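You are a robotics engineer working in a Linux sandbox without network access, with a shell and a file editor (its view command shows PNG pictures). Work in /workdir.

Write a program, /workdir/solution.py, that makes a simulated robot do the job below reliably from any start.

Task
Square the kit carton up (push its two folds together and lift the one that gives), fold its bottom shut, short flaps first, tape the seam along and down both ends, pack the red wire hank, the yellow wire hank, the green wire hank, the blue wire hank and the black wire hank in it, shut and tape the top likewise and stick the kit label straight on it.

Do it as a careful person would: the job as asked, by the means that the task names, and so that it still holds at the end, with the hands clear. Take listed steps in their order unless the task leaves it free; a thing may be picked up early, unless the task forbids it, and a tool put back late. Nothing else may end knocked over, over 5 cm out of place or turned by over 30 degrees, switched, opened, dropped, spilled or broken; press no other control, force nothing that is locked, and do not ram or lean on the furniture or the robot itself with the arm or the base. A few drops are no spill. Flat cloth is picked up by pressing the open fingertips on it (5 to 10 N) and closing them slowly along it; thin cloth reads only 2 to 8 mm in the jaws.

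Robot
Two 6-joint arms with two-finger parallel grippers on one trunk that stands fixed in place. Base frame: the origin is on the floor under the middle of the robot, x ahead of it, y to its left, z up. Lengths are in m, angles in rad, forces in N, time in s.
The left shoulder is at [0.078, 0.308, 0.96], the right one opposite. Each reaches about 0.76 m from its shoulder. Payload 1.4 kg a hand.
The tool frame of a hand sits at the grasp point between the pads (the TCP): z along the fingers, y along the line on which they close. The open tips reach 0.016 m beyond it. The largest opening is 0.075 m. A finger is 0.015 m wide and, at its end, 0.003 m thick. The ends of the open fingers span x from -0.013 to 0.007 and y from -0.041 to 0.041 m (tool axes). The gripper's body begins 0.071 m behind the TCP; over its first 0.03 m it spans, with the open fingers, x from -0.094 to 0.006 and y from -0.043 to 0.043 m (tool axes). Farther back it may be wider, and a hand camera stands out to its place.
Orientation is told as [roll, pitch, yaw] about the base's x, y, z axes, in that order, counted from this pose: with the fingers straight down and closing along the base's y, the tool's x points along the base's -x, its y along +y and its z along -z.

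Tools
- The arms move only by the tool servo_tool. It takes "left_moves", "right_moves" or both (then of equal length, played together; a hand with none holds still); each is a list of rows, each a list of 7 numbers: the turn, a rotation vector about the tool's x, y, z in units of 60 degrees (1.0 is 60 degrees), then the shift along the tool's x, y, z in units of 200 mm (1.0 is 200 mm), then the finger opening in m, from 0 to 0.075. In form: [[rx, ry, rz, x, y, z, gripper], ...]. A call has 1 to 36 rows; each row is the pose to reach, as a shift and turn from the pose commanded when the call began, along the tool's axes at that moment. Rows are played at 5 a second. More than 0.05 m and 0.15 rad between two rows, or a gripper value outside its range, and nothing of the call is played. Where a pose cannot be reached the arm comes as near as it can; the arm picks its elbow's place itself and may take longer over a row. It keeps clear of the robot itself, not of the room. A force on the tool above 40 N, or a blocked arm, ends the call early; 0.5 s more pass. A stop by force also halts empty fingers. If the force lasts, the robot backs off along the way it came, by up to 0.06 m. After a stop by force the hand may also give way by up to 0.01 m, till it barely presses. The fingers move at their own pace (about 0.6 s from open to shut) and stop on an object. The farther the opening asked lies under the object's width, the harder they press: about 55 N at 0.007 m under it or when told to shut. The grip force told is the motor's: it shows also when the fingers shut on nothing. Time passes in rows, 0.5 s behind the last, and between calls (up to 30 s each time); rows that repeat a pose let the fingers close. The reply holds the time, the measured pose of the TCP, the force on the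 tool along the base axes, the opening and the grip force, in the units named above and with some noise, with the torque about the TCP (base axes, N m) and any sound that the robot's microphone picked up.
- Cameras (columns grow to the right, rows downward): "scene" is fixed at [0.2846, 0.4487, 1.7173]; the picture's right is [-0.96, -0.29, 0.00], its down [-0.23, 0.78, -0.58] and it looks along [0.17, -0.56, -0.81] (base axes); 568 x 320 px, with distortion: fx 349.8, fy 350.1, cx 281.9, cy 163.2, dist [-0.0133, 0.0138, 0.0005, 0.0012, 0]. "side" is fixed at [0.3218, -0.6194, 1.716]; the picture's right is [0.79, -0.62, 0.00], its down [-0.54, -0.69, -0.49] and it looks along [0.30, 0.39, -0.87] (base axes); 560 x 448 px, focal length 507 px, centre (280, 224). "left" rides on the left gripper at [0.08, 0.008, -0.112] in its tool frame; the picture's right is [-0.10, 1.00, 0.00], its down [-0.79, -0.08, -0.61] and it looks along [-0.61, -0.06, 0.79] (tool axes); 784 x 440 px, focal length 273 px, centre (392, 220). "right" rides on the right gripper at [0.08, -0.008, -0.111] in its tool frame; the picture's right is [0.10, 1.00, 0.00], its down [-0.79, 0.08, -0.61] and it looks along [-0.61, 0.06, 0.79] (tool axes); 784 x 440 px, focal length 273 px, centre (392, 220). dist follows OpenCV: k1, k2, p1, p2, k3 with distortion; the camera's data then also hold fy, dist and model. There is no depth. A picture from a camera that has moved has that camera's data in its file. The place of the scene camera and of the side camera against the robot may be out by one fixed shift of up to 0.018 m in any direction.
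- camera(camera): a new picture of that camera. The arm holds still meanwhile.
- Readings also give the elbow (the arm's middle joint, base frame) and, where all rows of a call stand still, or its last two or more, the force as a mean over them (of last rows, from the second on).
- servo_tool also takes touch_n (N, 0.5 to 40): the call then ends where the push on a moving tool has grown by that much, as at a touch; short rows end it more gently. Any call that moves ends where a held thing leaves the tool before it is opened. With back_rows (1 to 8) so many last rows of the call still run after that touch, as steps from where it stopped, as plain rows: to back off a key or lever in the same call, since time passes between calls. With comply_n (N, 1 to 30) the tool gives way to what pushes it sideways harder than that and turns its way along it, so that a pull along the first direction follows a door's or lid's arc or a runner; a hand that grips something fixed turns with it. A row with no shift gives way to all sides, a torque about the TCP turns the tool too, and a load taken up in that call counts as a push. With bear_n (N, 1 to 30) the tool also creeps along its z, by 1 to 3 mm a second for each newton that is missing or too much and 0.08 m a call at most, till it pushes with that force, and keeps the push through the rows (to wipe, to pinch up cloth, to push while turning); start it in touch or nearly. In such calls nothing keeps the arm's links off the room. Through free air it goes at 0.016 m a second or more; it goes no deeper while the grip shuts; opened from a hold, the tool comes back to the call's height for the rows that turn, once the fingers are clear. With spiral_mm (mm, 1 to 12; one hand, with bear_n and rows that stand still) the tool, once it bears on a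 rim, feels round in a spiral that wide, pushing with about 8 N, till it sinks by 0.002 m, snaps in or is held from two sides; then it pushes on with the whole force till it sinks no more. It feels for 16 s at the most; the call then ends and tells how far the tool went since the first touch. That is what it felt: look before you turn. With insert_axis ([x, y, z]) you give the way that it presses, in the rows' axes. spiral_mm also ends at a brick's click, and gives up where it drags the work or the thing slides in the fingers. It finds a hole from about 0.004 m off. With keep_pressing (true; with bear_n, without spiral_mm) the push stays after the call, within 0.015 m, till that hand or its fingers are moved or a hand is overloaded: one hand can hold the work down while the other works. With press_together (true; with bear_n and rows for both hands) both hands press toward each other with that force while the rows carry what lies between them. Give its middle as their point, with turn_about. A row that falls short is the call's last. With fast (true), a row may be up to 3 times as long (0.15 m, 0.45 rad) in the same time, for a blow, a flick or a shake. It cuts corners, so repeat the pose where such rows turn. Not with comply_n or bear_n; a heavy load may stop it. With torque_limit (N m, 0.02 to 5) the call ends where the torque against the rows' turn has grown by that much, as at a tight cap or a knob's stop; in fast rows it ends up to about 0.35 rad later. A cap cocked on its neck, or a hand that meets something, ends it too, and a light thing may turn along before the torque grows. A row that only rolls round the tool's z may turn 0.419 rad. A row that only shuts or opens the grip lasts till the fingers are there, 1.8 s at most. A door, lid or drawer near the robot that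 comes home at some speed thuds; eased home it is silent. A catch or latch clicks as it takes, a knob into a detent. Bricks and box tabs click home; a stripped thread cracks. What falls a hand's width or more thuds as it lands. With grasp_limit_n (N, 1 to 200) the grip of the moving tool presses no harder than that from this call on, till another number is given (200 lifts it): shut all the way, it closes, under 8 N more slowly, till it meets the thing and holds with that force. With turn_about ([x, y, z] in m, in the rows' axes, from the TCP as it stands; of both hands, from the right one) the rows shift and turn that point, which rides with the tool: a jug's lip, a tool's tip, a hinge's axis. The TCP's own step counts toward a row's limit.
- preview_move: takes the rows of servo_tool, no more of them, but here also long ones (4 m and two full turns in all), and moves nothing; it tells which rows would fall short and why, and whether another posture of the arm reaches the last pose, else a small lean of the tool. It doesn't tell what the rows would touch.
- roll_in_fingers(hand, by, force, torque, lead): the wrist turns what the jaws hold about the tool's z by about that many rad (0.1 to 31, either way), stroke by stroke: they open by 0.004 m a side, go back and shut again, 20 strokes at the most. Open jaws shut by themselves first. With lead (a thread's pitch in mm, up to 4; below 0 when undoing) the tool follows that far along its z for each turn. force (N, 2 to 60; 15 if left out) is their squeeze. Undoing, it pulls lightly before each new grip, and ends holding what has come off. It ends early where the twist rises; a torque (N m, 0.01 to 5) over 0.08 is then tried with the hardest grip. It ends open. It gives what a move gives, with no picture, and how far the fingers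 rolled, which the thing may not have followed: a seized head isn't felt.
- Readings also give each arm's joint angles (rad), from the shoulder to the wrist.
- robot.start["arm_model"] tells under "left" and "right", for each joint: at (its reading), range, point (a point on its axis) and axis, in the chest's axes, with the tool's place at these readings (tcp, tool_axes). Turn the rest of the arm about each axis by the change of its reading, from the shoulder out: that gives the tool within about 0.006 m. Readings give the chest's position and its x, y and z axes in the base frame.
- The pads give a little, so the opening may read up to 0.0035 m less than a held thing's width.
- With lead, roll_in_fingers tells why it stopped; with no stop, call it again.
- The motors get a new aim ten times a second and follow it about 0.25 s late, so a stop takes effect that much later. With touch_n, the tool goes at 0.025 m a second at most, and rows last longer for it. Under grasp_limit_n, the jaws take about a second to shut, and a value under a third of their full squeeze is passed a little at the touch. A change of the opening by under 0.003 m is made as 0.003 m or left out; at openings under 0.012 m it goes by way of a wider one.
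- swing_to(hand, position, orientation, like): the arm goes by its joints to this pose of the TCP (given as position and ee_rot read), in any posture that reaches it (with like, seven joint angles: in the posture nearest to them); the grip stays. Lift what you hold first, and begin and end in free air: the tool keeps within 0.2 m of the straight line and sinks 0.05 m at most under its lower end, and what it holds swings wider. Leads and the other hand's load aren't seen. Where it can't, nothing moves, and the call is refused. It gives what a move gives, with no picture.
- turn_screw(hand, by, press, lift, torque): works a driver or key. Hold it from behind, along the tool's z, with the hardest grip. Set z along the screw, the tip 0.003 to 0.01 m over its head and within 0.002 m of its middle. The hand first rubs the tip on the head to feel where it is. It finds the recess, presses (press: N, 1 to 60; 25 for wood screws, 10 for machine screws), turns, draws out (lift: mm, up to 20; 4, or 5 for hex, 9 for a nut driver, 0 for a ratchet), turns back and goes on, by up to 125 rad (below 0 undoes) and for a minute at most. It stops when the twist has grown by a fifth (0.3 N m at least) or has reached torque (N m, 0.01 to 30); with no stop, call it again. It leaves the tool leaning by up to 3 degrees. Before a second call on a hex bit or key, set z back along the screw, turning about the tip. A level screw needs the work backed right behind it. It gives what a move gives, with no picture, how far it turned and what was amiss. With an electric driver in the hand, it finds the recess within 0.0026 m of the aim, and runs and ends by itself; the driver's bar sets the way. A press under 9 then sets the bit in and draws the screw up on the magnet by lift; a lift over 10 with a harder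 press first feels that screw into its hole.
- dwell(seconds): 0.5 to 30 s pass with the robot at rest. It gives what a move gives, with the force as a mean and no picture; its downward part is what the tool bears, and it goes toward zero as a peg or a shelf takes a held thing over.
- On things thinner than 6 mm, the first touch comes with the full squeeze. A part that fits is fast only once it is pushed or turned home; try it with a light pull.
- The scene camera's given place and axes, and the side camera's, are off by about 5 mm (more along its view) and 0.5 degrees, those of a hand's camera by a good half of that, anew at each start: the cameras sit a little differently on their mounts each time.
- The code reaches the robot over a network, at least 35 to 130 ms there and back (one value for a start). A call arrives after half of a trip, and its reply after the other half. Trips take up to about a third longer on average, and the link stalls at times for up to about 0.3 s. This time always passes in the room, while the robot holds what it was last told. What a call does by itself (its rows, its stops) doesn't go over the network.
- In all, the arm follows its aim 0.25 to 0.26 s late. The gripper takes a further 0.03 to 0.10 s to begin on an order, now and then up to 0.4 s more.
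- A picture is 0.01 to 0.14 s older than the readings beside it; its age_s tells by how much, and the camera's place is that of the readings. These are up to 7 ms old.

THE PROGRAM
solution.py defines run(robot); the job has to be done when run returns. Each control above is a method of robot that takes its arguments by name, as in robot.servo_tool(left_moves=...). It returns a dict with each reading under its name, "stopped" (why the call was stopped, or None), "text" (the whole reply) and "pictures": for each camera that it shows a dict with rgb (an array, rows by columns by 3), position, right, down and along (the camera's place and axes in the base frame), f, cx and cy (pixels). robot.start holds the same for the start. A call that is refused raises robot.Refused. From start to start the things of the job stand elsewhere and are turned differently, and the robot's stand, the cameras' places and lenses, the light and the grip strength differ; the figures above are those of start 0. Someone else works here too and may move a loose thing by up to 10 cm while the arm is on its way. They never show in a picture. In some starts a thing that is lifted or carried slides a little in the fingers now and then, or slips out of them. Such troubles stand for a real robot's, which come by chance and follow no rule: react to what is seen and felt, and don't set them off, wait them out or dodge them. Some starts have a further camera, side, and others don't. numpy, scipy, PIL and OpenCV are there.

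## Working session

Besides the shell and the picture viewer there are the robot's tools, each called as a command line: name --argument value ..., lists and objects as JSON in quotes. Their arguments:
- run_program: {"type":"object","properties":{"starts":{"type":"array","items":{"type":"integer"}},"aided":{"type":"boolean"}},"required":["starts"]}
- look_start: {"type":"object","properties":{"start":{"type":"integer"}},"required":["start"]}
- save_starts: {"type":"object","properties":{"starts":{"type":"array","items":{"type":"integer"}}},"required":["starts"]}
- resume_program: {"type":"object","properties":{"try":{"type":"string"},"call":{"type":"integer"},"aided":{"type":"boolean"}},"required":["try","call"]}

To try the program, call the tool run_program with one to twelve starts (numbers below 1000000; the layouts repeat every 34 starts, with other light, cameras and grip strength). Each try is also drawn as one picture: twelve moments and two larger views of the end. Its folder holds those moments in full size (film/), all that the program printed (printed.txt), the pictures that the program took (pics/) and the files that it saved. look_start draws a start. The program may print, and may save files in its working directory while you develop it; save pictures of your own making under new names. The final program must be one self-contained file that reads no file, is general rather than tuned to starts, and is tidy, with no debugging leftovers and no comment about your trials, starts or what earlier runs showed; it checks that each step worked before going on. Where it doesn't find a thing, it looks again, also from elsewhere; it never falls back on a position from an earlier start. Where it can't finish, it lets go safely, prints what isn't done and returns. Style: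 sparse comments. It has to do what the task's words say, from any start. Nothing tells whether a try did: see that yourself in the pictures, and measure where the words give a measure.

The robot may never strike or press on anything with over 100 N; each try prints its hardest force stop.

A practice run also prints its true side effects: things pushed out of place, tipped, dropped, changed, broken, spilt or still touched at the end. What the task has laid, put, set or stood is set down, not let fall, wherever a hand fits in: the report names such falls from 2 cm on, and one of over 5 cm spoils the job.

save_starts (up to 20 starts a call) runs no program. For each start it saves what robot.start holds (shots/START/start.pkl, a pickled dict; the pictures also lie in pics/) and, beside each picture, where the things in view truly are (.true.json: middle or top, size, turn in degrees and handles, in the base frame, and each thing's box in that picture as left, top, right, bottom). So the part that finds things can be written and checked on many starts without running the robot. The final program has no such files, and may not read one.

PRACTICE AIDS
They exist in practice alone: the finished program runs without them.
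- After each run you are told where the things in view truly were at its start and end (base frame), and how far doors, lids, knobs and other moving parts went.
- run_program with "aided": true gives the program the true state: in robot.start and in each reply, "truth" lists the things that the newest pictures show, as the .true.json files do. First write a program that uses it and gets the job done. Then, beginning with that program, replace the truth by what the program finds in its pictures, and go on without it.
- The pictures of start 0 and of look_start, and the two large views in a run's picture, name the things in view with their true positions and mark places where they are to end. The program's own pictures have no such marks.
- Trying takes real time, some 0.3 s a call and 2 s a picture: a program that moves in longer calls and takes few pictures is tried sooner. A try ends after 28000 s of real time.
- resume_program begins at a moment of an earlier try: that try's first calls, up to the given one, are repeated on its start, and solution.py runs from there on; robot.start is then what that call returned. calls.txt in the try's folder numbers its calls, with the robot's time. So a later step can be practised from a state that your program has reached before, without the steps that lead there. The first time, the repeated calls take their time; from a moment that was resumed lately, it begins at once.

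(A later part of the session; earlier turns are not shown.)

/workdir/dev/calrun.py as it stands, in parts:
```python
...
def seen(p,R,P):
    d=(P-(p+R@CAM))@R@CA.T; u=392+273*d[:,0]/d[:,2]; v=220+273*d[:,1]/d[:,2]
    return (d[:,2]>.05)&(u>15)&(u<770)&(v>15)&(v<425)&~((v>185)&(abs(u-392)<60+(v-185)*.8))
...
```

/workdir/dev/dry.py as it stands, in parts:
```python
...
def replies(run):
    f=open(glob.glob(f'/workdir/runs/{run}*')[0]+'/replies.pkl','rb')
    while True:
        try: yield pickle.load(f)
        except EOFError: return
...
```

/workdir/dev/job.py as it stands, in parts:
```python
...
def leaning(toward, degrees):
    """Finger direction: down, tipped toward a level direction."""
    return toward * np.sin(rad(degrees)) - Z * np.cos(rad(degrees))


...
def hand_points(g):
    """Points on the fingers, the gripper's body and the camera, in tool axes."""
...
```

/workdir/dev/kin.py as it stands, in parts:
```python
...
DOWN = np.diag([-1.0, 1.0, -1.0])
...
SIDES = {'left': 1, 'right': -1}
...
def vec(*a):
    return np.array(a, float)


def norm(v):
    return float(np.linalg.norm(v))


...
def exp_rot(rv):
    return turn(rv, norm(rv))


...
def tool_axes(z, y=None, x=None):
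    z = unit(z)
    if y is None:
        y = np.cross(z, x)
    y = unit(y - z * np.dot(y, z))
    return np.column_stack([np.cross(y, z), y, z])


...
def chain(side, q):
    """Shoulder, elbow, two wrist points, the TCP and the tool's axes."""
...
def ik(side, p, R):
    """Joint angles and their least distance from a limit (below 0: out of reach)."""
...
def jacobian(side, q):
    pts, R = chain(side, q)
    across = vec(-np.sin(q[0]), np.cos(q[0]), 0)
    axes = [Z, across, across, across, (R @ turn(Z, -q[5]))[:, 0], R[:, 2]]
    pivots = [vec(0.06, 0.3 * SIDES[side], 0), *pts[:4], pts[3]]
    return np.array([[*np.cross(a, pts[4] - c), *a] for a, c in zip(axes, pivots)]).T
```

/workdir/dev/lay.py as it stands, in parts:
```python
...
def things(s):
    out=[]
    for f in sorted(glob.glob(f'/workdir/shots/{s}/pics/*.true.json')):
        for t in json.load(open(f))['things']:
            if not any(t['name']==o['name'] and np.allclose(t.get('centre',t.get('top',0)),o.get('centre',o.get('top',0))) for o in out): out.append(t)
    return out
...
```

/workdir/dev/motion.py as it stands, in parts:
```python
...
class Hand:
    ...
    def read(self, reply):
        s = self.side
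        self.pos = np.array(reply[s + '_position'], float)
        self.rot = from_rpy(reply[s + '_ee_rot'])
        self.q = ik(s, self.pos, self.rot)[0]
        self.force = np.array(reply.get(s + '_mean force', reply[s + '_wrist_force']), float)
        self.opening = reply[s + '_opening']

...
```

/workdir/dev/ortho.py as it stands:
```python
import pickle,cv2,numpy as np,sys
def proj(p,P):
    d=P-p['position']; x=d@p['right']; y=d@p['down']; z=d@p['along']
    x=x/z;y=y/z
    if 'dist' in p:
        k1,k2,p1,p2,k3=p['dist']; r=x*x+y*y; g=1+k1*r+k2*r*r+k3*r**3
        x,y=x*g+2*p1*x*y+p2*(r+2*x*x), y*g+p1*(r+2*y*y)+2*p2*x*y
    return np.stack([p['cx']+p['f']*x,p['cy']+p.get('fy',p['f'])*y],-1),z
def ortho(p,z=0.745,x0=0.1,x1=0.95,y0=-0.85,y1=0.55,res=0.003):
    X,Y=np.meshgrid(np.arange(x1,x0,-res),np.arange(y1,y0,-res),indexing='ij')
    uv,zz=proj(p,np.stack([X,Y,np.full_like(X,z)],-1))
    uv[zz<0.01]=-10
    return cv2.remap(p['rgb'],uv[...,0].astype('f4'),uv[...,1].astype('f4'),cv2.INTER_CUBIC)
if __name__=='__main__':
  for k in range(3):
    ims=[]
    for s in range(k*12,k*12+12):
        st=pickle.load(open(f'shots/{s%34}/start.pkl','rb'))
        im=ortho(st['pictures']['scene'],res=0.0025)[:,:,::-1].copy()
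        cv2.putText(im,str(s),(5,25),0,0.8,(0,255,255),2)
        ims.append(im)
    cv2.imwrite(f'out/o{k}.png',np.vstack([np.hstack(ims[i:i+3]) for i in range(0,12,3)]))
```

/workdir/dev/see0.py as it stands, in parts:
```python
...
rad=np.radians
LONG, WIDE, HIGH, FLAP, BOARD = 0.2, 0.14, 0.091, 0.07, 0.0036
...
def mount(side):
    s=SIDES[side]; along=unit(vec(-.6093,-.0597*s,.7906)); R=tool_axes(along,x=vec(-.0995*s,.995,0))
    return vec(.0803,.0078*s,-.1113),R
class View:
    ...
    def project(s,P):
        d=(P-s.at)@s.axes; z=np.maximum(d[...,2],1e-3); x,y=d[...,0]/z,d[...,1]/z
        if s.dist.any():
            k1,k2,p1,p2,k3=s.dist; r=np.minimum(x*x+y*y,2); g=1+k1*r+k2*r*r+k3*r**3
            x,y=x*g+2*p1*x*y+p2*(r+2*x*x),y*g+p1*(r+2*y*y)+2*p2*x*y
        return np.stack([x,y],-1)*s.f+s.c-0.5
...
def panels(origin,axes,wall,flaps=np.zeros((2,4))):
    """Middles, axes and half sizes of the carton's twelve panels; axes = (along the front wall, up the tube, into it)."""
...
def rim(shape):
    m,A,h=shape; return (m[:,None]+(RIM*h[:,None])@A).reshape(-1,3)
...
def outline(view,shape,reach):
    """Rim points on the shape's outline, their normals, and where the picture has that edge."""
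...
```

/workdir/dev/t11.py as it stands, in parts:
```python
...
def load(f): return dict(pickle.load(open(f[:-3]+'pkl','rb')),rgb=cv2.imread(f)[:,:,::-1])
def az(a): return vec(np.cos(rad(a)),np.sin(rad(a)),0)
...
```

```bash
cd /workdir; cat > dev/t13.py <<'E'
import sys; sys.path.insert(0,'/workdir/dev')
from t11 import *
from scipy.spatial.transform import Rotation
D=pickle.load(open('/tmp/cal.pkl','rb'))
def grav(side,q):
    pts,R=chain(side,q); J=jacobian(side,q); c=pts[4]+R@vec(-.034,0,-.106)
    t=J.T@np.r_[Z,np.cross(c-pts[4],Z)]*12.
    ac=vec(-np.sin(q[0]),np.cos(q[0]),0)
    for j,ms in((1,((1.5,.5*(pts[0]+pts[1])),(1.0,.5*(pts[1]+pts[2])),(.8,pts[2]))),(2,((1.0,.5*(pts[1]+pts[2])),(.8,pts[2])))):
        for m,c in ms: t[j]+=9.8*m*np.cross(ac,c-pts[j-1])[2]
    return -t
def setup(s):
    st=pickle.load(open(f'shots/{s}/start.pkl','rb')); tint={c:View(c,p).tint for c,p in st['pictures'].items()}
    f=open(f'runs/066_start{s}/replies.pkl','rb'); rs={}
    while True:
        try: r=pickle.load(f); rs[r[0]]=r
        except EOFError: break
    Vs=[]
    for d in D[s]['data']:
        V=View(d['side'],load(f"runs/066_start{s}/{d['name']}"),tint[d['side']]); m,Rm=mount(V.name); R=V.axes@Rm.T
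        V.q=ik(V.name,V.at-R@m,R)[0]; V.obs=d['obs']; V.g=grav(V.name,V.q); V.slack=np.sign(rs[int(d['name'][1:4])][4][V.name]['slack']); V.edges=None; V.tag=d['name']; Vs.append(V)
    return Vs
def fit(s,Vs,side,model,x0=None,show=False):
    Vs=[V for V in Vs if V.name==side]; HK0=D[s]['HK']; m,Rm=mount(side)
    sig=np.r_[[.06]*6,[.003]*3,[.005]*3,[.003]*15,.001,.001,.006,[.01*('g' in model)+1e-9]*3,[.03*('g' in model)+1e-9]*3,[.01*('b' in model)+1e-9]*6,[.01*('s' in model)+1e-9]*6,[.005*('B' in model)+1e-9]*3,[.02*('B' in model)+1e-9]*3,[.03*('h' in model)+1e-9]*12]
    act=sig>1e-8
    def place(y):
        x=np.zeros(len(sig)); x[act]=y*sig[act]
        for V in Vs:
            q=V.q+x[:6]+x[30:36]*V.g+x[36:42]*V.slack+x[42:48]*np.tanh(V.g/.05)+x[54:60]*np.sin(V.q)+x[60:66]*np.cos(V.q); pts,R=chain(side,q); o=vec(.06,.3*SIDES[side],.96); B=exp_rot(x[51:54])
            V.at,V.axes=o+B@(pts[4]+R@(m+x[6:9])-o)+x[48:51],B@R@exp_rot(x[9:12])@Rm
        u=az(D[s]['yaw']+np.degrees(x[29]))
        return x,HK0+x[12:27].reshape(5,3),panels(vec(*(np.array(D[s]['c'][:2])+x[27:29]),TABLE+BOARD/2),np.column_stack([u,np.cross(Z,u),Z]),rad(2))
    def res(y,parts=False):
        x,HK,shape=place(y); P=rim(shape)
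        a=np.concatenate([V.project(HK[i])-uv for V in Vs for i,uv,nm in V.obs]); b=np.concatenate([[]]+[((V.project(P[V.edges[0]])-V.edges[2])*V.edges[1]).sum(1) for V in Vs if V.edges])
        return (a,b) if parts else np.r_[a,b*.4,y]
    y=np.zeros(act.sum())
    for V in Vs: V.edges=None
    for reach in(0,10,5):
        if reach:
            shape=place(y)[2]
            for V in Vs: V.edges=outline(V,shape,reach)
        y=least_squares(res,y,loss='soft_l1',max_nfev=8).x
    a,b=res(y,True); x=place(y)[0]
    o=f'{s} {side[0]} {model:5s} hank {np.median(abs(a)):.2f} {np.percentile(abs(a),90):.2f} edge {np.median(abs(b)):.2f} {np.percentile(abs(b),90):.2f} n{len(b)} dq{np.degrees(x[:6])} m{x[6:9]*1000}{np.degrees(x[9:12])}'
    for k,sl,f in(('g',slice(30,36),57.3),('b',slice(36,42),57.3),('s',slice(42,48),57.3),('B',slice(48,51),1000),('B',slice(51,54),57.3),('h',slice(54,66),57.3)):
        if k in model: o+=f' {k}{(x[sl]*f).round(2)}'
    print(o,flush=True)
if __name__=='__main__':
  for s in map(int,sys.argv[1].split(',')):
    Vs=setup(s)
    for side in SIDES:
        for model in sys.argv[2:]: fit(s,Vs,side,model)
E
(python dev/t13.py 29 o g b s B h > /tmp/a.txt &  python dev/t13.py 33 o g b s B h > /tmp/b.txt; wait); cat /tmp/a.txt /tmp/b.txt | sed 's/  */ /g; s/\[ /[/g; s/\. / /g; s/\.\]/]/g'
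```

```text
29 l o hank 0.55 1.82 edge 0.77 1.82 n610 dq[0.9 0.4 -0.1 4.6 -0.6 0.6] m[0.7 -0.2 2.6][-0.1 -0.2 0 ]
29 l g hank 0.47 1.68 edge 0.75 1.76 n610 dq[0.9 -0 0.1 4.5 -0.6 0.6] m[0.6 -0.3 4.8][-0 -0.2 0 ] g[0 0 -0 0.3 0.3 0.7]
29 l b hank 0.43 1.30 edge 0.70 1.32 n619 dq[1.1 0.6 -0.3 4.4 -0.4 0.7] m[-0.2 0.2 3.6][-0.1 -0.1 0 ] b[-0.2 -0.1 -0 -0.1 -0.1 -0.1]
29 l s hank 0.51 1.59 edge 0.76 1.76 n616 dq[0.8 0.4 -0.2 4.4 -0.8 0.6] m[1.3 -0.2 3.8][-0.1 -0.3 0 ] s[-0 0 -0 0.2 -0.1 0.1]
29 l B hank 0.44 1.48 edge 0.76 1.76 n616 dq[0.3 0.8 -0.1 4.6 -0.8 0.6] m[0.3 -0.1 1.1][-0.1 -0.1 0 ] B[14.8 -0.8 -4.1] B[-0.1 -0.9 0 ]
29 l h hank 0.51 1.75 edge 0.73 1.78 n614 dq[2.4 0.4 -1.1 4.2 -0.6 0.8] m[1.4 -0.3 3.2][-0.1 -0.2 0 ] h[0.3 0.2 -0.4 0.6 0.2 -0.2 -1.5 1 -0.3 0.6 -0.3 -0.2]
29 r o hank 0.46 1.12 edge 0.72 1.74 n675 dq[-0.4 0.3 -0.3 0.5 -1.5 -1.4] m[-5 1.8 -2.1][0.3 0.1 -0 ]
29 r g hank 0.29 0.82 edge 0.71 1.71 n672 dq[-0.4 -0.2 -0.2 0.5 -1.5 -1.4] m[-4.9 1.8 -1.5][0.2 0 -0 ] g[-0 0 0 0.1 -0 0.4]
29 r b hank 0.32 0.77 edge 0.72 1.61 n677 dq[-0.4 0.3 -0.5 0.6 -1.6 -1.4] m[-4.7 2.1 -1.1][0.3 0 -0 ] b[-0.1 -0.1 -0 -0.1 -0.1 -0.1]
29 r s hank 0.41 1.08 edge 0.73 1.73 n674 dq[-0.4 0.3 -0.4 0.5 -1.5 -1.4] m[-4.5 1.6 -1.8][0.2 0 -0 ] s[-0 0 -0 0 -0 0.1]
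29 r B hank 0.36 0.95 edge 0.67 1.40 n678 dq[-0.4 1.2 -0.6 0.5 -1.6 -1.4] m[-5.4 1.6 -2.2][0.2 0.1 -0 ] B[-0 2.1 -1.8] B[-0.2 -0.8 -0 ]
29 r h hank 0.31 0.81 edge 0.66 1.36 n678 dq[0.2 -0.2 -0.6 0.3 -1.4 -1.5] m[-4.4 1.5 -3.2][0.3 -0 -0 ] h[-0.2 0.7 0.1 0.3 0.3 -0.1 -0.7 0.8 -0.3 -0.1 -0.2 0 ]
33 l o hank 0.42 1.35 edge 0.75 1.70 n742 dq[0.6 0.4 -0 -0.1 1.3 -3 ] m[-0.8 -1 -0.3][0.1 -0.6 0 ]
33 l g hank 0.37 1.00 edge 0.68 1.69 n742 dq[0.7 -0.2 0.4 -0.2 1.5 -3 ] m[-1.2 -0.9 0.6][0.1 -0.4 -0 ] g[0 0 -0 0.2 0.4 2.1]
33 l b hank 0.46 1.18 edge 0.67 1.35 n743 dq[0.6 0.5 -0.2 -0 1.5 -2.9] m[-0.8 -1.2 -0.5][0.1 -0.5 0 ] b[-0.1 -0.1 -0.1 -0.1 -0.1 -0.2]
33 l s hank 0.38 0.90 edge 0.73 1.69 n739 dq[0.6 0.3 -0.1 -0.3 1.5 -2.9] m[-0.3 -0.6 0.3][0.1 -0.5 -0 ] s[0 0 -0 0.3 0.1 0.2]
33 l B hank 0.39 1.36 edge 0.74 1.59 n728 dq[0.4 0.5 -0.1 -0 1.3 -3.1] m[-1.1 -1 -0.7][0.2 -0.6 0 ] B[-2 3.4 -4.6] B[-0.1 -0.7 0.1]
33 l h hank 0.32 1.14 edge 0.69 1.51 n742 dq[-1 0.4 -0.4 0.7 1.2 -2.9] m[-0.5 -0.8 1.2][0.1 -0.5 -0 ] h[-0.6 -0.1 0.2 -0.4 -0.3 -0.2 1.6 -0.2 0.1 -0.1 0.2 0.1]
33 r o hank 0.63 1.81 edge 0.76 2.33 n633 dq[-0.6 0.5 0.1 1.4 0.1 -4.5] m[-0.2 -0.2 -1.3][0.1 -0 -0 ]
33 r g hank 0.47 1.56 edge 0.59 1.69 n632 dq[-0.5 -1 0.7 1 0.3 -4.4] m[0.5 0.3 1 ][0.2 -0.2 -0 ] g[-0 0.1 0 0.5 0.1 0.8]
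33 r b hank 0.40 1.34 edge 0.60 1.83 n630 dq[-0.6 0.9 -0.2 1.5 0 -4.5] m[0.5 -0.4 -0.3][0 -0.1 -0 ] b[-0.2 -0.1 -0.1 -0.1 -0.1 -0.1]
33 r s hank 0.57 1.66 edge 0.75 2.14 n622 dq[-0.6 0.7 0 1.3 0.1 -4.5] m[0.8 -0.9 -1 ][0.1 -0.1 -0 ] s[0 0 0 0.1 -0.1 0.1]
33 r B hank 0.65 1.75 edge 0.75 1.88 n641 dq[0.5 1.6 -0.1 1.3 0.4 -4.3] m[-0.1 -0.7 -1.8][0 -0.1 -0 ] B[5.5 -2.3 -5.6] B[0.6 -1.5 0.1]
33 r h hank 0.45 1.43 edge 0.62 1.85 n620 dq[-0 0.7 0.1 1.6 0 -4.6] m[0.9 -0.6 1.4][0.1 -0.3 -0 ] h[-0.4 -0.2 -0 -0.4 -0.1 -0.2 -0.3 -0 0.5 0.5 0.1 -0.1]
```

```bash
cd /workdir; python - <<'E'
s=open('dev/t13.py').read()
s=s.replace("[.03*('h' in model)+1e-9]*12]","[.03*('h' in model)+1e-9]*12,1,.002,.002,.002]")
s=s.replace("x,HK,shape=place(y); P=rim(shape)\n","x,HK,shape=place(y); P=rim(shape)\n")
s=s.replace("*V.edges[1]).sum(1) for","*V.edges[1]).sum(1)+x[66] for")
s=s.replace("u=az(D[s]['yaw']+np.degrees(x[29]))","u=az(D[s]['yaw']+np.degrees(x[29])); see0.HIGH=.091+x[67]; see0.WIDE=.14+x[68]")
s=s.replace("np.column_stack([u,np.cross(Z,u),Z]),rad(2))","np.column_stack([u,np.cross(Z,u),Z]),rad(2)+x[69]*7)")
s=s.replace("D=pickle","import see0\nD=pickle",1).replace("print(o,flush","print(o,'e',x[66].round(2),x[67:]*1000,flush")
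s=s.replace(" m{x[6:9]*1000}{np.degrees(x[9:12])}","")
open('dev/t13.py','w').write(s)
E
(python dev/t13.py 29,0,6 b gb sb > /tmp/a.txt &  python dev/t13.py 33,31 b gb sb > /tmp/b.txt; wait); cat /tmp/a.txt /tmp/b.txt | sed 's/  */ /g; s/\[ /[/g; s/\. / /g; s/\.\]/]/g'
```

```text
29 l b hank 0.42 1.28 edge 0.53 1.41 n619 dq[1.2 0.4 -0.2 4.3 -0.4 0.7] b[-0.2 -0.1 -0 -0 -0.1 -0.1] e -0.4 [3.3 5.5 -0.5]
29 l gb hank 0.37 1.11 edge 0.54 1.40 n628 dq[1.2 0.6 -0.3 4.3 -0.5 0.7] g[-0 -0 -0.1 0.3 -0.3 0.5] b[-0.2 -0.1 -0 -0 -0.2 -0.2] e -0.45 [3.1 4.6 -0.4]
29 l sb hank 0.35 1.12 edge 0.53 1.47 n620 dq[1.1 0.5 -0.4 4.2 -0.6 0.8] b[-0.2 -0.1 0 -0 -0.2 -0.1] s[-0 0 -0 0.2 -0.1 0.1] e -0.34 [3 5.1 -1.2]
29 r b hank 0.30 0.76 edge 0.52 1.43 n674 dq[-0.5 0.4 -0.5 0.6 -1.6 -1.4] b[-0.1 -0 -0 -0.1 -0.1 -0.1] e -1.21 [3.2 1.2 -0.5]
29 r gb hank 0.22 0.71 edge 0.49 1.21 n675 dq[-0.4 -0.1 -0.3 0.3 -1.5 -1.4] g[0 0 0 0.2 0 -0.5] b[-0.2 -0.1 -0 -0.1 -0.1 -0 ] e -1.13 [2.4 0.2 -0.6]
29 r sb hank 0.31 0.75 edge 0.49 1.12 n675 dq[-0.4 0.3 -0.4 0.4 -1.5 -1.4] b[-0.2 -0.1 -0 -0.1 -0.1 -0.1] s[0 0 -0 0.2 -0 -0.1] e -1.23 [3.2 0.9 -0.6]
0 l b hank 0.49 1.09 edge 0.47 1.24 n693 dq[1.3 0.9 -0.3 0.8 2.3 2.6] b[-0.1 -0.1 -0.1 -0.1 -0.1 -0.2] e -0.6 [2 -0.1 1.4]
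0 l gb hank 0.31 0.90 edge 0.39 1.03 n696 dq[1.4 -0.2 -0.1 0.7 2.3 2.7] g[-0 0 0.1 0.2 0.4 0.9] b[-0.1 -0.2 -0 -0.1 -0.1 -0.1] e -0.66 [2.2 -0.2 1.4]
0 l sb hank 0.41 0.89 edge 0.44 1.13 n696 dq[1.3 0.6 -0.1 0.7 2.3 2.6] b[-0.1 -0.1 -0 -0.1 -0.1 -0.2] s[-0 0 -0 0.2 0.1 0.2] e -0.59 [2 0.2 0.6]
0 r b hank 2.45 27.21 edge 0.80 2.10 n452 dq[1.2 -0.6 0.8 -5.3 0.7 -1.1] b[-0.2 -0 0.1 -0.1 -0.1 -0.1] e -0.22 [2.7 -6 -1 ]
0 r gb hank 2.40 23.05 edge 1.07 2.83 n419 dq[0.8 -2.4 -2.9 -6.4 0.4 -1.4] g[0 0 0.9 1 0.8 -2.8] b[-0.1 0.4 0.3 -0.2 -0.1 -0 ] e -0.7 [-1.6 -1.3 0 ]
0 r sb hank 1.77 26.75 edge 0.83 2.56 n427 dq[1.1 -1.4 1.7 -5.7 0.6 -1.1] b[-0.1 -0 0.1 -0 -0.2 -0 ] s[0 -0 0 0.1 0.1 -0.1] e 0.04 [-0.6 -6.5 -1.2]
6 l b hank 0.58 1.31 edge 0.60 1.52 n687 dq[1.3 0.4 -0.1 3.4 0.5 -0.8] b[-0.2 -0.1 0.1 0.1 -0.2 -0.1] e -0.1 [0.5 0.6 -0.1]
6 l gb hank 0.49 1.21 edge 0.54 1.52 n686 dq[1 -0.2 -0.1 3.4 0.4 -0.7] g[-0 0.1 0.1 0.1 -0.1 1.3] b[-0.2 -0.2 0.1 0.1 -0.2 -0.2] e -0.29 [0.5 0.1 -0.4]
6 l sb hank 0.45 1.42 edge 0.57 1.48 n684 dq[1.3 0.4 -0.1 3.5 0.5 -0.8] b[-0.2 -0.1 0.1 0.1 -0.1 -0.1] s[-0 0 -0 0.1 0 0.2] e -0.23 [1 1.3 0.1]
6 r b hank 0.66 18.67 edge 0.62 1.71 n684 dq[-1.3 -0 -0.7 -2.9 -4 -0.4] b[-0.2 0.1 0.1 -0.1 -0.2 -0.1] e -0.67 [2.1 0.2 -0.8]
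6 r gb hank 0.46 17.95 edge 0.59 1.44 n672 dq[-0.9 -1.9 0 -3.3 -3.8 -0.5] g[0 0.1 0.1 0.3 0.4 0.8] b[-0.1 -0.1 -0 -0 -0.2 -0 ] e -0.53 [-0.6 -1.7 0 ]
6 r sb hank 0.47 18.30 edge 0.60 1.54 n685 dq[-1.4 -0.1 -0.7 -2.9 -4 -0.4] b[-0.1 0.1 0.1 -0.1 -0.2 -0.1] s[0 -0 -0 0 0 0.2] e -0.53 [1.9 0.1 -0.8]
33 l b hank 0.37 1.07 edge 0.55 1.39 n741 dq[0.6 0.7 -0.3 -0 1.4 -3 ] b[-0.1 -0 -0.1 -0 -0.1 -0.1] e -0.88 [2.6 -1.2 1.7]
33 l gb hank 0.28 0.82 edge 0.51 1.47 n739 dq[0.7 -0.3 0.3 -0.2 1.4 -3 ] g[0 0.1 0 0.3 0.4 0.5] b[-0.1 -0.1 -0 -0.1 -0.1 -0.1] e -0.85 [2.3 -0.9 0.4]
33 l sb hank 0.39 0.89 edge 0.52 1.39 n740 dq[0.7 0.5 -0.1 -0.1 1.5 -2.9] b[-0.1 -0 -0 -0 -0.1 -0.1] s[0 0 -0 0.2 0.1 0.1] e -0.77 [2.2 -0.5 0.6]
33 r b hank 0.40 1.35 edge 0.62 1.60 n625 dq[-0.5 0.7 -0.1 1.3 0 -4.5] b[-0.1 -0.1 -0 -0.1 -0.1 -0.1] e -0.96 [4.5 2.8 -0.8]
33 r gb hank 0.27 1.18 edge 0.53 1.44 n633 dq[-0.5 -0.4 0.2 1.1 0.1 -4.4] g[0 0.1 0.1 0.3 0.3 0.3] b[-0.1 -0.1 -0 -0.1 -0.1 -0.1] e -0.64 [2.3 0.7 -0.4]
33 r sb hank 0.40 1.19 edge 0.56 1.57 n627 dq[-0.5 0.6 -0 1.2 -0 -4.6] b[-0.2 -0.1 -0.1 -0.1 -0.1 -0.2] s[0 0 -0 0.2 0.1 0.1] e -0.85 [3.8 2 -0.9]
31 l b hank 0.41 1.13 edge 0.64 1.71 n715 dq[1.6 0.8 -0.2 1.2 2.5 -4.2] b[-0.2 -0.1 -0.1 -0.1 -0.2 -0.1] e -0.06 [0.2 1.2 -0.2]
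31 l gb hank 0.33 0.87 edge 0.54 1.52 n708 dq[1.6 0.1 -0.1 1 2.5 -4.2] g[-0 0 0 0.3 0.2 0.8] b[-0.2 -0.1 -0 -0.1 -0.2 -0.1] e -0.17 [0.3 2.1 -0.8]
31 l sb hank 0.35 0.92 edge 0.55 1.66 n713 dq[1.5 0.6 -0.1 1 2.4 -4.2] b[-0.1 -0.1 -0.1 -0.1 -0.1 -0 ] s[0 0 -0 0.2 0 0.1] e -0.12 [0.1 1.2 -0.6]
31 r b hank 0.31 1.09 edge 0.54 1.43 n688 dq[-1.1 0.5 -0.3 2.7 -0.8 0.6] b[-0.1 -0.1 0 -0.1 -0.2 -0.1] e -0.49 [2.6 1.4 -0.5]
31 r gb hank 0.30 1.00 edge 0.50 1.30 n696 dq[-1 0.3 -0.6 2.6 -0.6 0.6] g[0 0 0.1 0.3 -0 0.4] b[-0.2 -0.1 -0 -0.1 -0.2 -0.1] e -0.75 [2.8 1.5 0.4]
31 r sb hank 0.33 1.06 edge 0.56 1.33 n698 dq[-1.1 0.4 -0.2 2.5 -0.8 0.6] b[-0.2 -0.1 -0 -0.1 -0.2 -0.1] s[0 0 -0 0.1 0.1 0.1] e -0.63 [2.8 1.2 -0.2]
```

```bash
cd /workdir; python dev/lay.py; python - <<'E'
import cv2,numpy as np
a,b=cv2.imread('out/l0.png'),cv2.imread('out/l1.png'); t=[]
for im,n in((a,18),(b,16)):
    for i in range(n): t.append(im[i//4*200:i//4*200+200,i%4*350+40:i%4*350+350])
t+=[t[0]*0]
cv2.imwrite('out/a.png',np.vstack([np.hstack(t[i:i+5]) for i in range(0,35,5)]))
E
```

```text
(no output)
```

View /workdir/out/a.png

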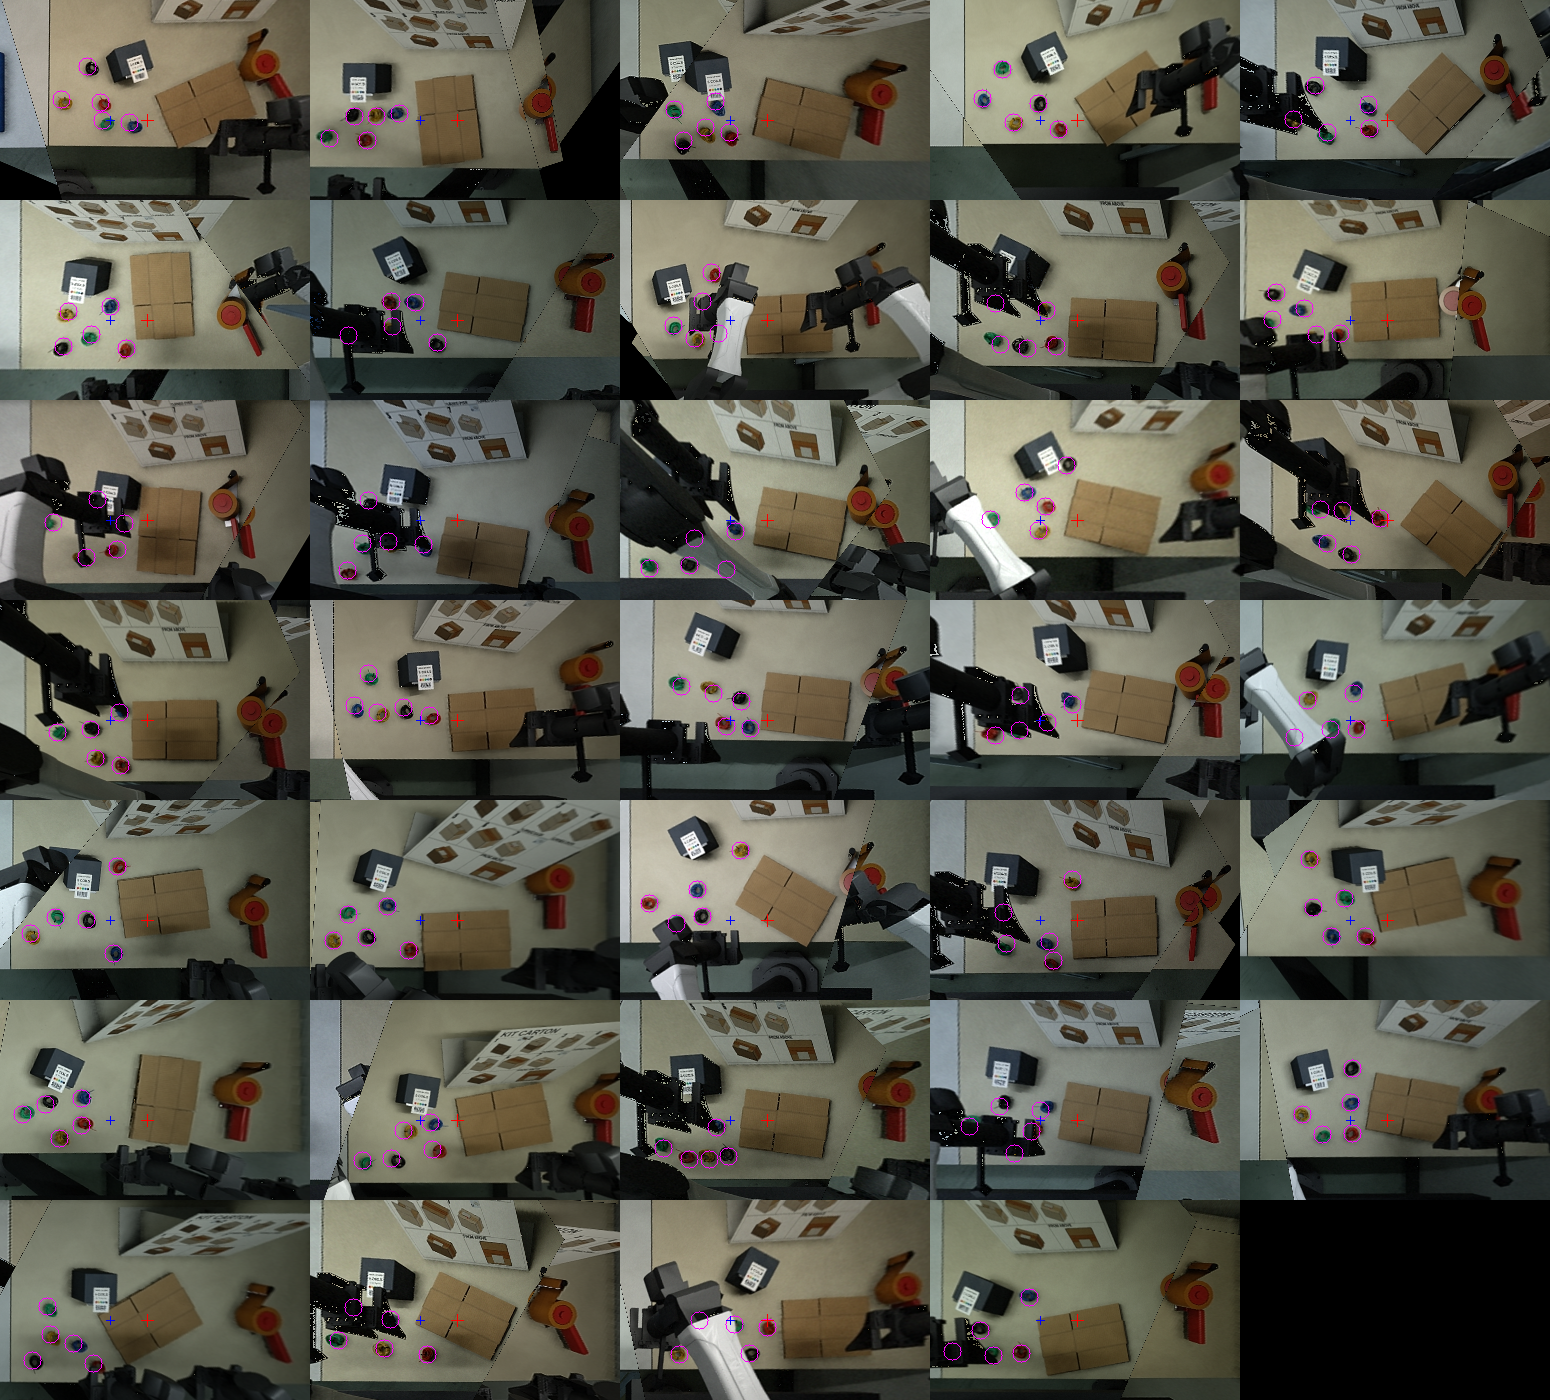

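```bash
cd /workdir; cat > dev/t14.py <<'E'
import sys; sys.path.insert(0,'/workdir/dev')
from see0 import *
from job import hand_points,az,leaning
from lay import things
np.set_printoptions(precision=2,suppress=True,linewidth=200)
side=sys.argv[1]; sg=SIDES[side]; m,Rm=mount(side); HP=hand_points(0)
LM=[]
for s in range(34):
    th=things(s); t=[t for t in th if t['name']=='kit carton']; hk=[t['centre'] for t in th if 'hank' in t['name']]
    if not t or len(hk)<5: continue
    u=az(t[0]['yaw']); c=np.array(t[0]['centre'])
    LM.append(hk+[c+a*u+b*np.cross(Z,u) for a,b in((-.1,-.115),(-.1,.115),(.24,-.115),(.24,.115))])
LM=np.array(LM)
def cam(q,x):
    pts,R=chain(side,q+x[:6]); return pts[4]+R@(m+x[6:9]),R@exp_rot(x[9:12])@Rm
def pr(c,P):
    d=(P-c[0])@c[1]; return 273*d[...,:2]/np.maximum(d[...,2:],.01)+(392,220),d[...,2]
def safe(q):
    pts,R=chain(side,q); P=np.vstack([pts[4]+HP@R.T,pts[2:4]])
    return P[:,2].min()>.89 and P[:,0].min()>.19 and P[:,0].max()<.54 and ((P[:,1]+.03)*sg).min()>.05 and pts[2][2]>.95 and pts[2][0]>.19 and np.abs(P[:,1]).max()<.55
def info(q):
    c=cam(q,np.zeros(12)); uv,z=pr(c,LM); u,v=uv[...,0],uv[...,1]
    d=LM-c[0]; steep=-d[...,2]/np.linalg.norm(d,axis=-1)
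    ok=(z>.05)&(u>30)&(u<754)&(v>25)&(v<415)&~((v>170)&(abs(u-392)<30+(v-170)*.65))&(steep>.5)
    J=np.stack([(pr(cam(q,e*1e-5),LM)[0]-uv)/1e-5 for e in np.eye(12)],-1)
    JP=np.stack([(pr(c,LM+e*1e-5)[0]-uv)/1e-5 for e in np.eye(3)],-1)
    F=np.zeros((len(LM),9,2,12+27+6)); F[...,:12]=J
    for i in range(9): F[:,i,:,12+3*i:15+3*i]=JP[:,i]
    F[...,39:]=J[...,:6]
    F=(F*ok[...,None,None]/.8).reshape(len(LM),18,-1); H=F.transpose(0,2,1)@F
    H[:,39:,39:]+=np.eye(6)/.0012**2
    return H[:,:39,:39]-H[:,:39,39:]@np.linalg.solve(H[:,39:,39:],H[:,39:,:39]),ok.sum(1).mean()
rng=np.random.default_rng(0); Q=[]
while len(Q)<700:
    p=vec(rng.uniform(.22,.5),sg*rng.uniform(.04,.4),rng.uniform(.9,1.08)); R=tool_axes(leaning(az(rng.uniform(0,360)),rng.uniform(0,50)),x=-az(rng.uniform(-180,180)))
    q,mg=ik(side,p,R)
    if mg>.15 and safe(q): Q.append(q.round(1))
I=[info(q) for q in Q]; Q=[q for q,i in zip(Q,I) if i[1]>3.5]; I=[i[0] for i in I if i[1]>3.5]; print(len(Q))
W=[ik(side,vec(.44,y,z),tool_axes(leaning(-sg*Y,l)+.2*X,x=-az(a)))[0] for y,z,l,a in((-.12,.76,25,0),(-.05,.92,30,0),(.15*sg,.76,0,0),(.3*sg,.76,0,60),(-.1,.85,40,-60*sg))]
JW=np.vstack([jacobian(side,q)[:3] for q in W])
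sig=np.r_[.018,.009,.007,.047,.047,.047,[.0027]*3,[.005]*3,[.004,.004,.001]*9]
H0=np.diag(1/sig**2)[None]+0*I[0]
def score(H): C=np.linalg.inv(H)[:,:6,:6]; return np.sqrt(np.einsum('ij,njk,ik->n',JW,C,JW)/len(W))*1000
start=ik(side,vec(.3,.3*sg,1.0),DOWN)[0]
link=lambda a,b: all(safe(a+(b-a)*t) for t in np.linspace(0,1,9))
pick=[]
for n in range(5):
    pick.append(min(range(len(Q)),key=lambda k:(score(H0+sum(I[i] for i in pick+[k]))**2).mean())); sc=score(H0+sum(I[i] for i in pick)); print(n+1,sc.mean(),sc.max())
for it in range(2):
  for j in range(5):
    rest=pick[:j]+pick[j+1:]; pick[j]=min(range(len(Q)),key=lambda k:(score(H0+sum(I[i] for i in rest+[k]))**2).mean())
sc=score(H0+sum(I[i] for i in pick)); print(sc.mean(),sc.max())
import itertools
best=min(itertools.permutations(pick),key=lambda o:sum(np.abs(a-b).max()+10*(not link(a,b)) for a,b in zip([start]+[Q[i] for i in o],[Q[i] for i in o]+[start])))
prev=start
for i in best: pts,R=chain(side,Q[i]); print(Q[i].tolist(),pts[4],R[:,2],link(prev,Q[i])); prev=Q[i]
print(link(prev,start))
E
(python dev/t14.py left > /tmp/a.txt & python dev/t14.py right > /tmp/b.txt; wait); cat /tmp/a.txt /tmp/b.txt
```

```text
248
1 6.2524084529665105 7.281070769654624
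2 3.6149639563400244 4.602433339345695
3 2.988996185484253 3.554181014422979
4 2.4126538749962503 2.9310771057086242
5 2.1971843304775516 2.6946993131665438
2.1236037256386164 2.5435570047286737
[-0.5, 0.5, 1.1, 1.3, 0.1, -0.7] [0.4  0.06 1.01] [ 0.16 -0.2  -0.97] False
[-0.0, 0.4, 1.6, 1.3, 0.7, 0.3] [0.36 0.2  0.96] [-0.12 -0.64 -0.76] True
[-0.8, -0.2, 2.1, 0.5, -0.3, 0.8] [0.36 0.11 1.01] [ 0.66 -0.26 -0.7 ] True
[-0.3, 0.6, 1.2, 1.2, 0.4, 1.5] [0.49 0.14 0.94] [ 0.01 -0.41 -0.91] True
[-0.8, 0.1, 1.8, 1.2, -0.4, 1.7] [0.35 0.15 0.99] [ 0.31  0.24 -0.92] False
False
192
1 5.577952723848735 6.614141726322628
2 3.1074556592846103 3.704747518456164
3 2.483822020935576 3.3520368101951012
4 2.24925121185924 2.6636671331418005
5 2.0791091358736806 2.375075131196152
2.013931206542035 2.256124710204225
[0.3, 0.6, 1.2, 1.3, -0.1, 0.2] [ 0.42 -0.16  0.94] [ 0.01  0.11 -0.99] False
[0.4, 0.1, 1.9, 1.1, 0.2, 1.0] [ 0.32 -0.19  0.93] [ 0.11 -0.17 -0.98] True
[-0.4, -0.1, 2.0, 1.4, -0.8, 1.9] [ 0.33 -0.25  1.04] [ 0.18  0.7  -0.69] True
[0.2, 0.5, 1.6, 1.2, -0.9, -0.1] [ 0.34 -0.11  0.95] [-0.25  0.75 -0.61] True
[0.5, 0.0, 1.9, 0.4, 0.4, -1.1] [ 0.47 -0.19  1.05] [ 0.79 -0.01 -0.61] True
False
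```

```bash
cd /workdir; cat dev/ba_gun.py | head -40; ls runs/048_start20/c*.jpg runs/055_start20/c*.jpg; grep -l "tape gun\|tape disp" -r shots/*/pics/*.true.json | head -3; python - <<'E'
import pickle,glob
for d in sorted(glob.glob('/workdir/runs/06[36]*')):
    f=open(d+'/replies.pkl','rb'); seen=set()
    while True:
        try: r=pickle.load(f)
        except EOFError: break
        for t in r[3].get('truth') or []:
            if 'carton' not in t['name'] and 'hank' not in t['name'] and t['name'] not in seen: seen.add(t['name']); print(d[-11:],r[0],t)
E
```

```text
import sys; sys.path.insert(0,'dev')
from harness import *
from ortho import proj
from scipy.optimize import least_squares
import cv2
obs={3:dict(A=(492,394),D=(532,180),E=(488,308),G=(532,317)),
7:dict(A=(1466,427),B=(1281,347),C=(1302,372),E=(1558,385),F=(1316,419)),
11:dict(A=(606,847),B=(403,866),C=(441,878),F=(447,960),D=(730,803)),
15:dict(A=(1242,876),B=(1134,829),C=(1130,843),F=(1137,903),E=(1337,868),D=(1503,872),G=(1354,964)),
19:dict(A=(261,1363),B=(472,1328),C=(434,1315)),
23:dict(A=(1501,1299),B=(1329,1432),C=(1376,1436),F=(1393,1413))}
cams={n:pickle.load(open(f'runs/004_start30/c{n:03d}_right.pkl','rb')) for n in obs}
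N='ABCDEFG'
def cam(n,d):
    c=dict(cams[n]); R=exp_rot(d[:3]+1e-9); c['position']=c['position']+d[3:]
    for k in('right','down','along'): c[k]=R@c[k]
    return c
def res(x):
    P=x[:21].reshape(7,3); r=[]
    for i,n in enumerate(obs):
        d=x[21+6*i:27+6*i]; c=cam(n,d); r+=list(d[:3]/0.05)+list(d[3:]/0.005)
        for k,(u,v) in obs[n].items():
            uv=np.array([783-(u%902)/1.15,439-(v%506)/1.15]); r+=list((proj(c,P[N.index(k)])[0]-uv)/1.5)
    r+=list((P[2,:2]-P[5,:2])/0.0005)+[(P[3,2]-P[4,2])/0.001,(P[6,2]-0.742)/0.002,(P[5,2]-0.744)/0.002]
    return np.array(r)
x0=np.r_[np.tile([0.5,-0.55,0.78],7),np.zeros(36)]
s=least_squares(res,x0); P=s.x[:21].reshape(7,3); print(s.cost)
for k,p in zip(N,P): print(k,p)
print(np.degrees(s.x[21:].reshape(6,6)[:,:3])); print(s.x[21:].reshape(6,6)[:,3:])
e=unit((P[4]-P[3])*[1,1,0]); F=np.array([e,np.cross(Z,e),Z])
for k,p in zip(N,P): print(k,F@(p-P[0]*[1,1,0]-[0,0,.74]))
ims=[]
for n,z in((3,P[0,2]-0.005),(3,0.743),(23,P[1,2]),(3,P[3,2])):
    i=list(obs).index(n); c=cam(n,s.x[21+6*i:27+6*i]); im=cv2.imread(f'runs/004_start30/c{n:03d}_right.jpg')
    a,b=np.meshgrid(np.arange(.16,-.22,-.0005),np.arange(.08,-.08,-.0005),indexing='ij')
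    W=P[0]*[1,1,0]+a[...,None]*F[0]+b[...,None]*F[1]+z*Z; uv=proj(c,W)[0].astype('f4')
    o=cv2.convertScaleAbs(cv2.remap(im,uv[...,0],uv[...,1],cv2.INTER_CUBIC),alpha=1.5); o[::40,::4]=255; o[::4,::40]=255; ims.append(o)
cv2.imwrite('out/a.png',np.hstack(ims))
runs/048_start20/c063_scene.jpg
runs/048_start20/c064_left.jpg
runs/048_start20/c072_scene.jpg
runs/048_start20/c073_side.jpg
runs/048_start20/c074_left.jpg
runs/048_start20/c075_right.jpg
runs/055_start20/c107_scene.jpg
runs/055_start20/c113_scene.jpg
runs/055_start20/c115_scene.jpg
runs/055_start20/c118_scene.jpg
063_start20 107 {'name': 'kit label', 'centre': [0.598, 0.134, 0.815], 'size': [0.056, 0.09, 0.0], 'yaw': -96.0, 'tilt': 0, 'foot_top_z': [0.814, 0.816]}
063_start20 107 {'name': 'red tape gun', 'centre': [0.463, -0.528, 0.769], 'size': [0.307, 0.125, 0.058], 'yaw': 6.0, 'tilt': 0, 'foot_top_z': [0.74, 0.798], 'handles': [[0.372, -0.555, 0.769]]}
/066_start0 1 {'name': 'kit label', 'centre': [0.631, -0.057, 0.815], 'size': [0.056, 0.09, 0.0], 'yaw': -72.0, 'tilt': 0, 'foot_top_z': [0.814, 0.816]}
/066_start0 4 {'name': 'label feeder', 'centre': [0.667, -0.045, 0.777], 'size': [0.12, 0.118, 0.075], 'yaw': -72.0, 'tilt': 0, 'foot_top_z': [0.74, 0.815]}
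/066_start0 8 {'name': 'tote', 'centre': [0.568, 0.547, 0.782], 'size': [0.23, 0.32, 0.085], 'yaw': -90.0, 'tilt': 0, 'foot_top_z': [0.74, 0.825]}
066_start29 1 {'name': 'kit label', 'centre': [0.598, 0.154, 0.815], 'size': [0.056, 0.09, 0.0], 'yaw': -77.0, 'tilt': 0, 'foot_top_z': [0.814, 0.816]}
066_start29 1 {'name': 'red tape gun', 'centre': [0.482, -0.527, 0.769], 'size': [0.307, 0.125, 0.058], 'yaw': 9.0, 'tilt': 0, 'foot_top_z': [0.74, 0.798], 'handles': [[0.392, -0.558, 0.769]]}
066_start29 1 {'name': 'label feeder', 'centre': [0.635, 0.163, 0.777], 'size': [0.12, 0.118, 0.075], 'yaw': -77.0, 'tilt': 0, 'foot_top_z': [0.74, 0.815]}
066_start29 6 {'name': 'tote', 'centre': [0.518, 0.647, 0.782], 'size': [0.23, 0.32, 0.085], 'yaw': -90.0, 'tilt': 0, 'foot_top_z': [0.74, 0.825]}
066_start31 1 {'name': 'kit label', 'centre': [0.536, 0.094, 0.815], 'size': [0.056, 0.09, 0.0], 'yaw': -94.0, 'tilt': 0, 'foot_top_z': [0.814, 0.816]}
066_start31 1 {'name': 'red tape gun', 'centre': [0.458, -0.516, 0.769], 'size': [0.307, 0.125, 0.058], 'yaw': 27.0, 'tilt': 0, 'foot_top_z': [0.74, 0.798], 'handles': [[0.382, -0.574, 0.769]]}
066_start31 1 {'name': 'label feeder', 'centre': [0.574, 0.092, 0.777], 'size': [0.12, 0.118, 0.075], 'yaw': -94.0, 'tilt': 0, 'foot_top_z': [0.74, 0.815]}
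066_start31 19 {'name': 'tote', 'centre': [0.418, 0.697, 0.782], 'size': [0.23, 0.32, 0.085], 'yaw': -90.0, 'tilt': 0, 'foot_top_z': [0.74, 0.825]}
066_start33 1 {'name': 'kit label', 'centre': [0.484, 0.203, 0.815], 'size': [0.056, 0.09, 0.0], 'yaw': -114.0, 'tilt': 0, 'foot_top_z': [0.814, 0.816]}
066_start33 1 {'name': 'label feeder', 'centre': [0.518, 0.188, 0.777], 'size': [0.12, 0.118, 0.075], 'yaw': -114.0, 'tilt': 0, 'foot_top_z': [0.74, 0.815]}
066_start33 1 {'name': 'red tape gun', 'centre': [0.507, -0.553, 0.769], 'size': [0.307, 0.125, 0.058], 'yaw': 1.0, 'tilt': 0, 'foot_top_z': [0.74, 0.798], 'handles': [[0.414, -0.572, 0.769]]}
066_start33 18 {'name': 'tote', 'centre': [0.418, 0.697, 0.782], 'size': [0.23, 0.32, 0.085], 'yaw': -90.0, 'tilt': 0, 'foot_top_z': [0.74, 0.825]}
/066_start6 1 {'name': 'kit label', 'centre': [0.627, 0.03, 0.815], 'size': [0.056, 0.09, 0.0], 'yaw': -65.0, 'tilt': 0, 'foot_top_z': [0.814, 0.816]}
/066_start6 1 {'name': 'red tape gun', 'centre': [0.564, -0.598, 0.769], 'size': [0.307, 0.125, 0.058], 'yaw': -6.0, 'tilt': 0, 'foot_top_z': [0.74, 0.798], 'handles': [[0.47, -0.604, 0.769]]}
/066_start6 1 {'name': 'label feeder', 'centre': [0.661, 0.046, 0.777], 'size': [0.12, 0.118, 0.075], 'yaw': -65.0, 'tilt': 0, 'foot_top_z': [0.74, 0.815]}
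/066_start6 4 {'name': 'tote', 'centre': [0.518, 0.647, 0.782], 'size': [0.23, 0.32, 0.085], 'yaw': -90.0, 'tilt': 0, 'foot_top_z': [0.74, 0.825]}
```

```bash
cd /workdir; python - <<'E'
import cv2,numpy as np
L=[('shots/12/pics/000_right.png',(0,100,200,330)),('shots/17/pics/000_right.png',(0,100,200,330)),('shots/1/pics/000_right.png',(0,90,220,310))]
ims=[cv2.resize(cv2.imread(f)[b[1]:b[3],b[0]:b[2]][::-1,::-1],(420,460),interpolation=cv2.INTER_CUBIC) for f,b in L]
L=[('runs/066_start29/c009_left.jpg',(0,0,260,160)),('runs/066_start29/c033_left.jpg',(0,0,260,260)),('runs/066_start29/c007_left.jpg',(440,40,680,230))]
ims2=[cv2.resize(cv2.imread(f)[b[1]:b[3],b[0]:b[2]][::-1,::-1],(420,380),interpolation=cv2.INTER_CUBIC) for f,b in L]
cv2.imwrite('out/a.png',np.clip(np.vstack([np.hstack(ims),np.hstack(ims2)])*1.4,0,255))
E
```

```text
[ WARN:0@0.124] global loadsave.cpp:1063 imwrite_ Unsupported depth image for selected encoder is fallbacked to CV_8U.
```

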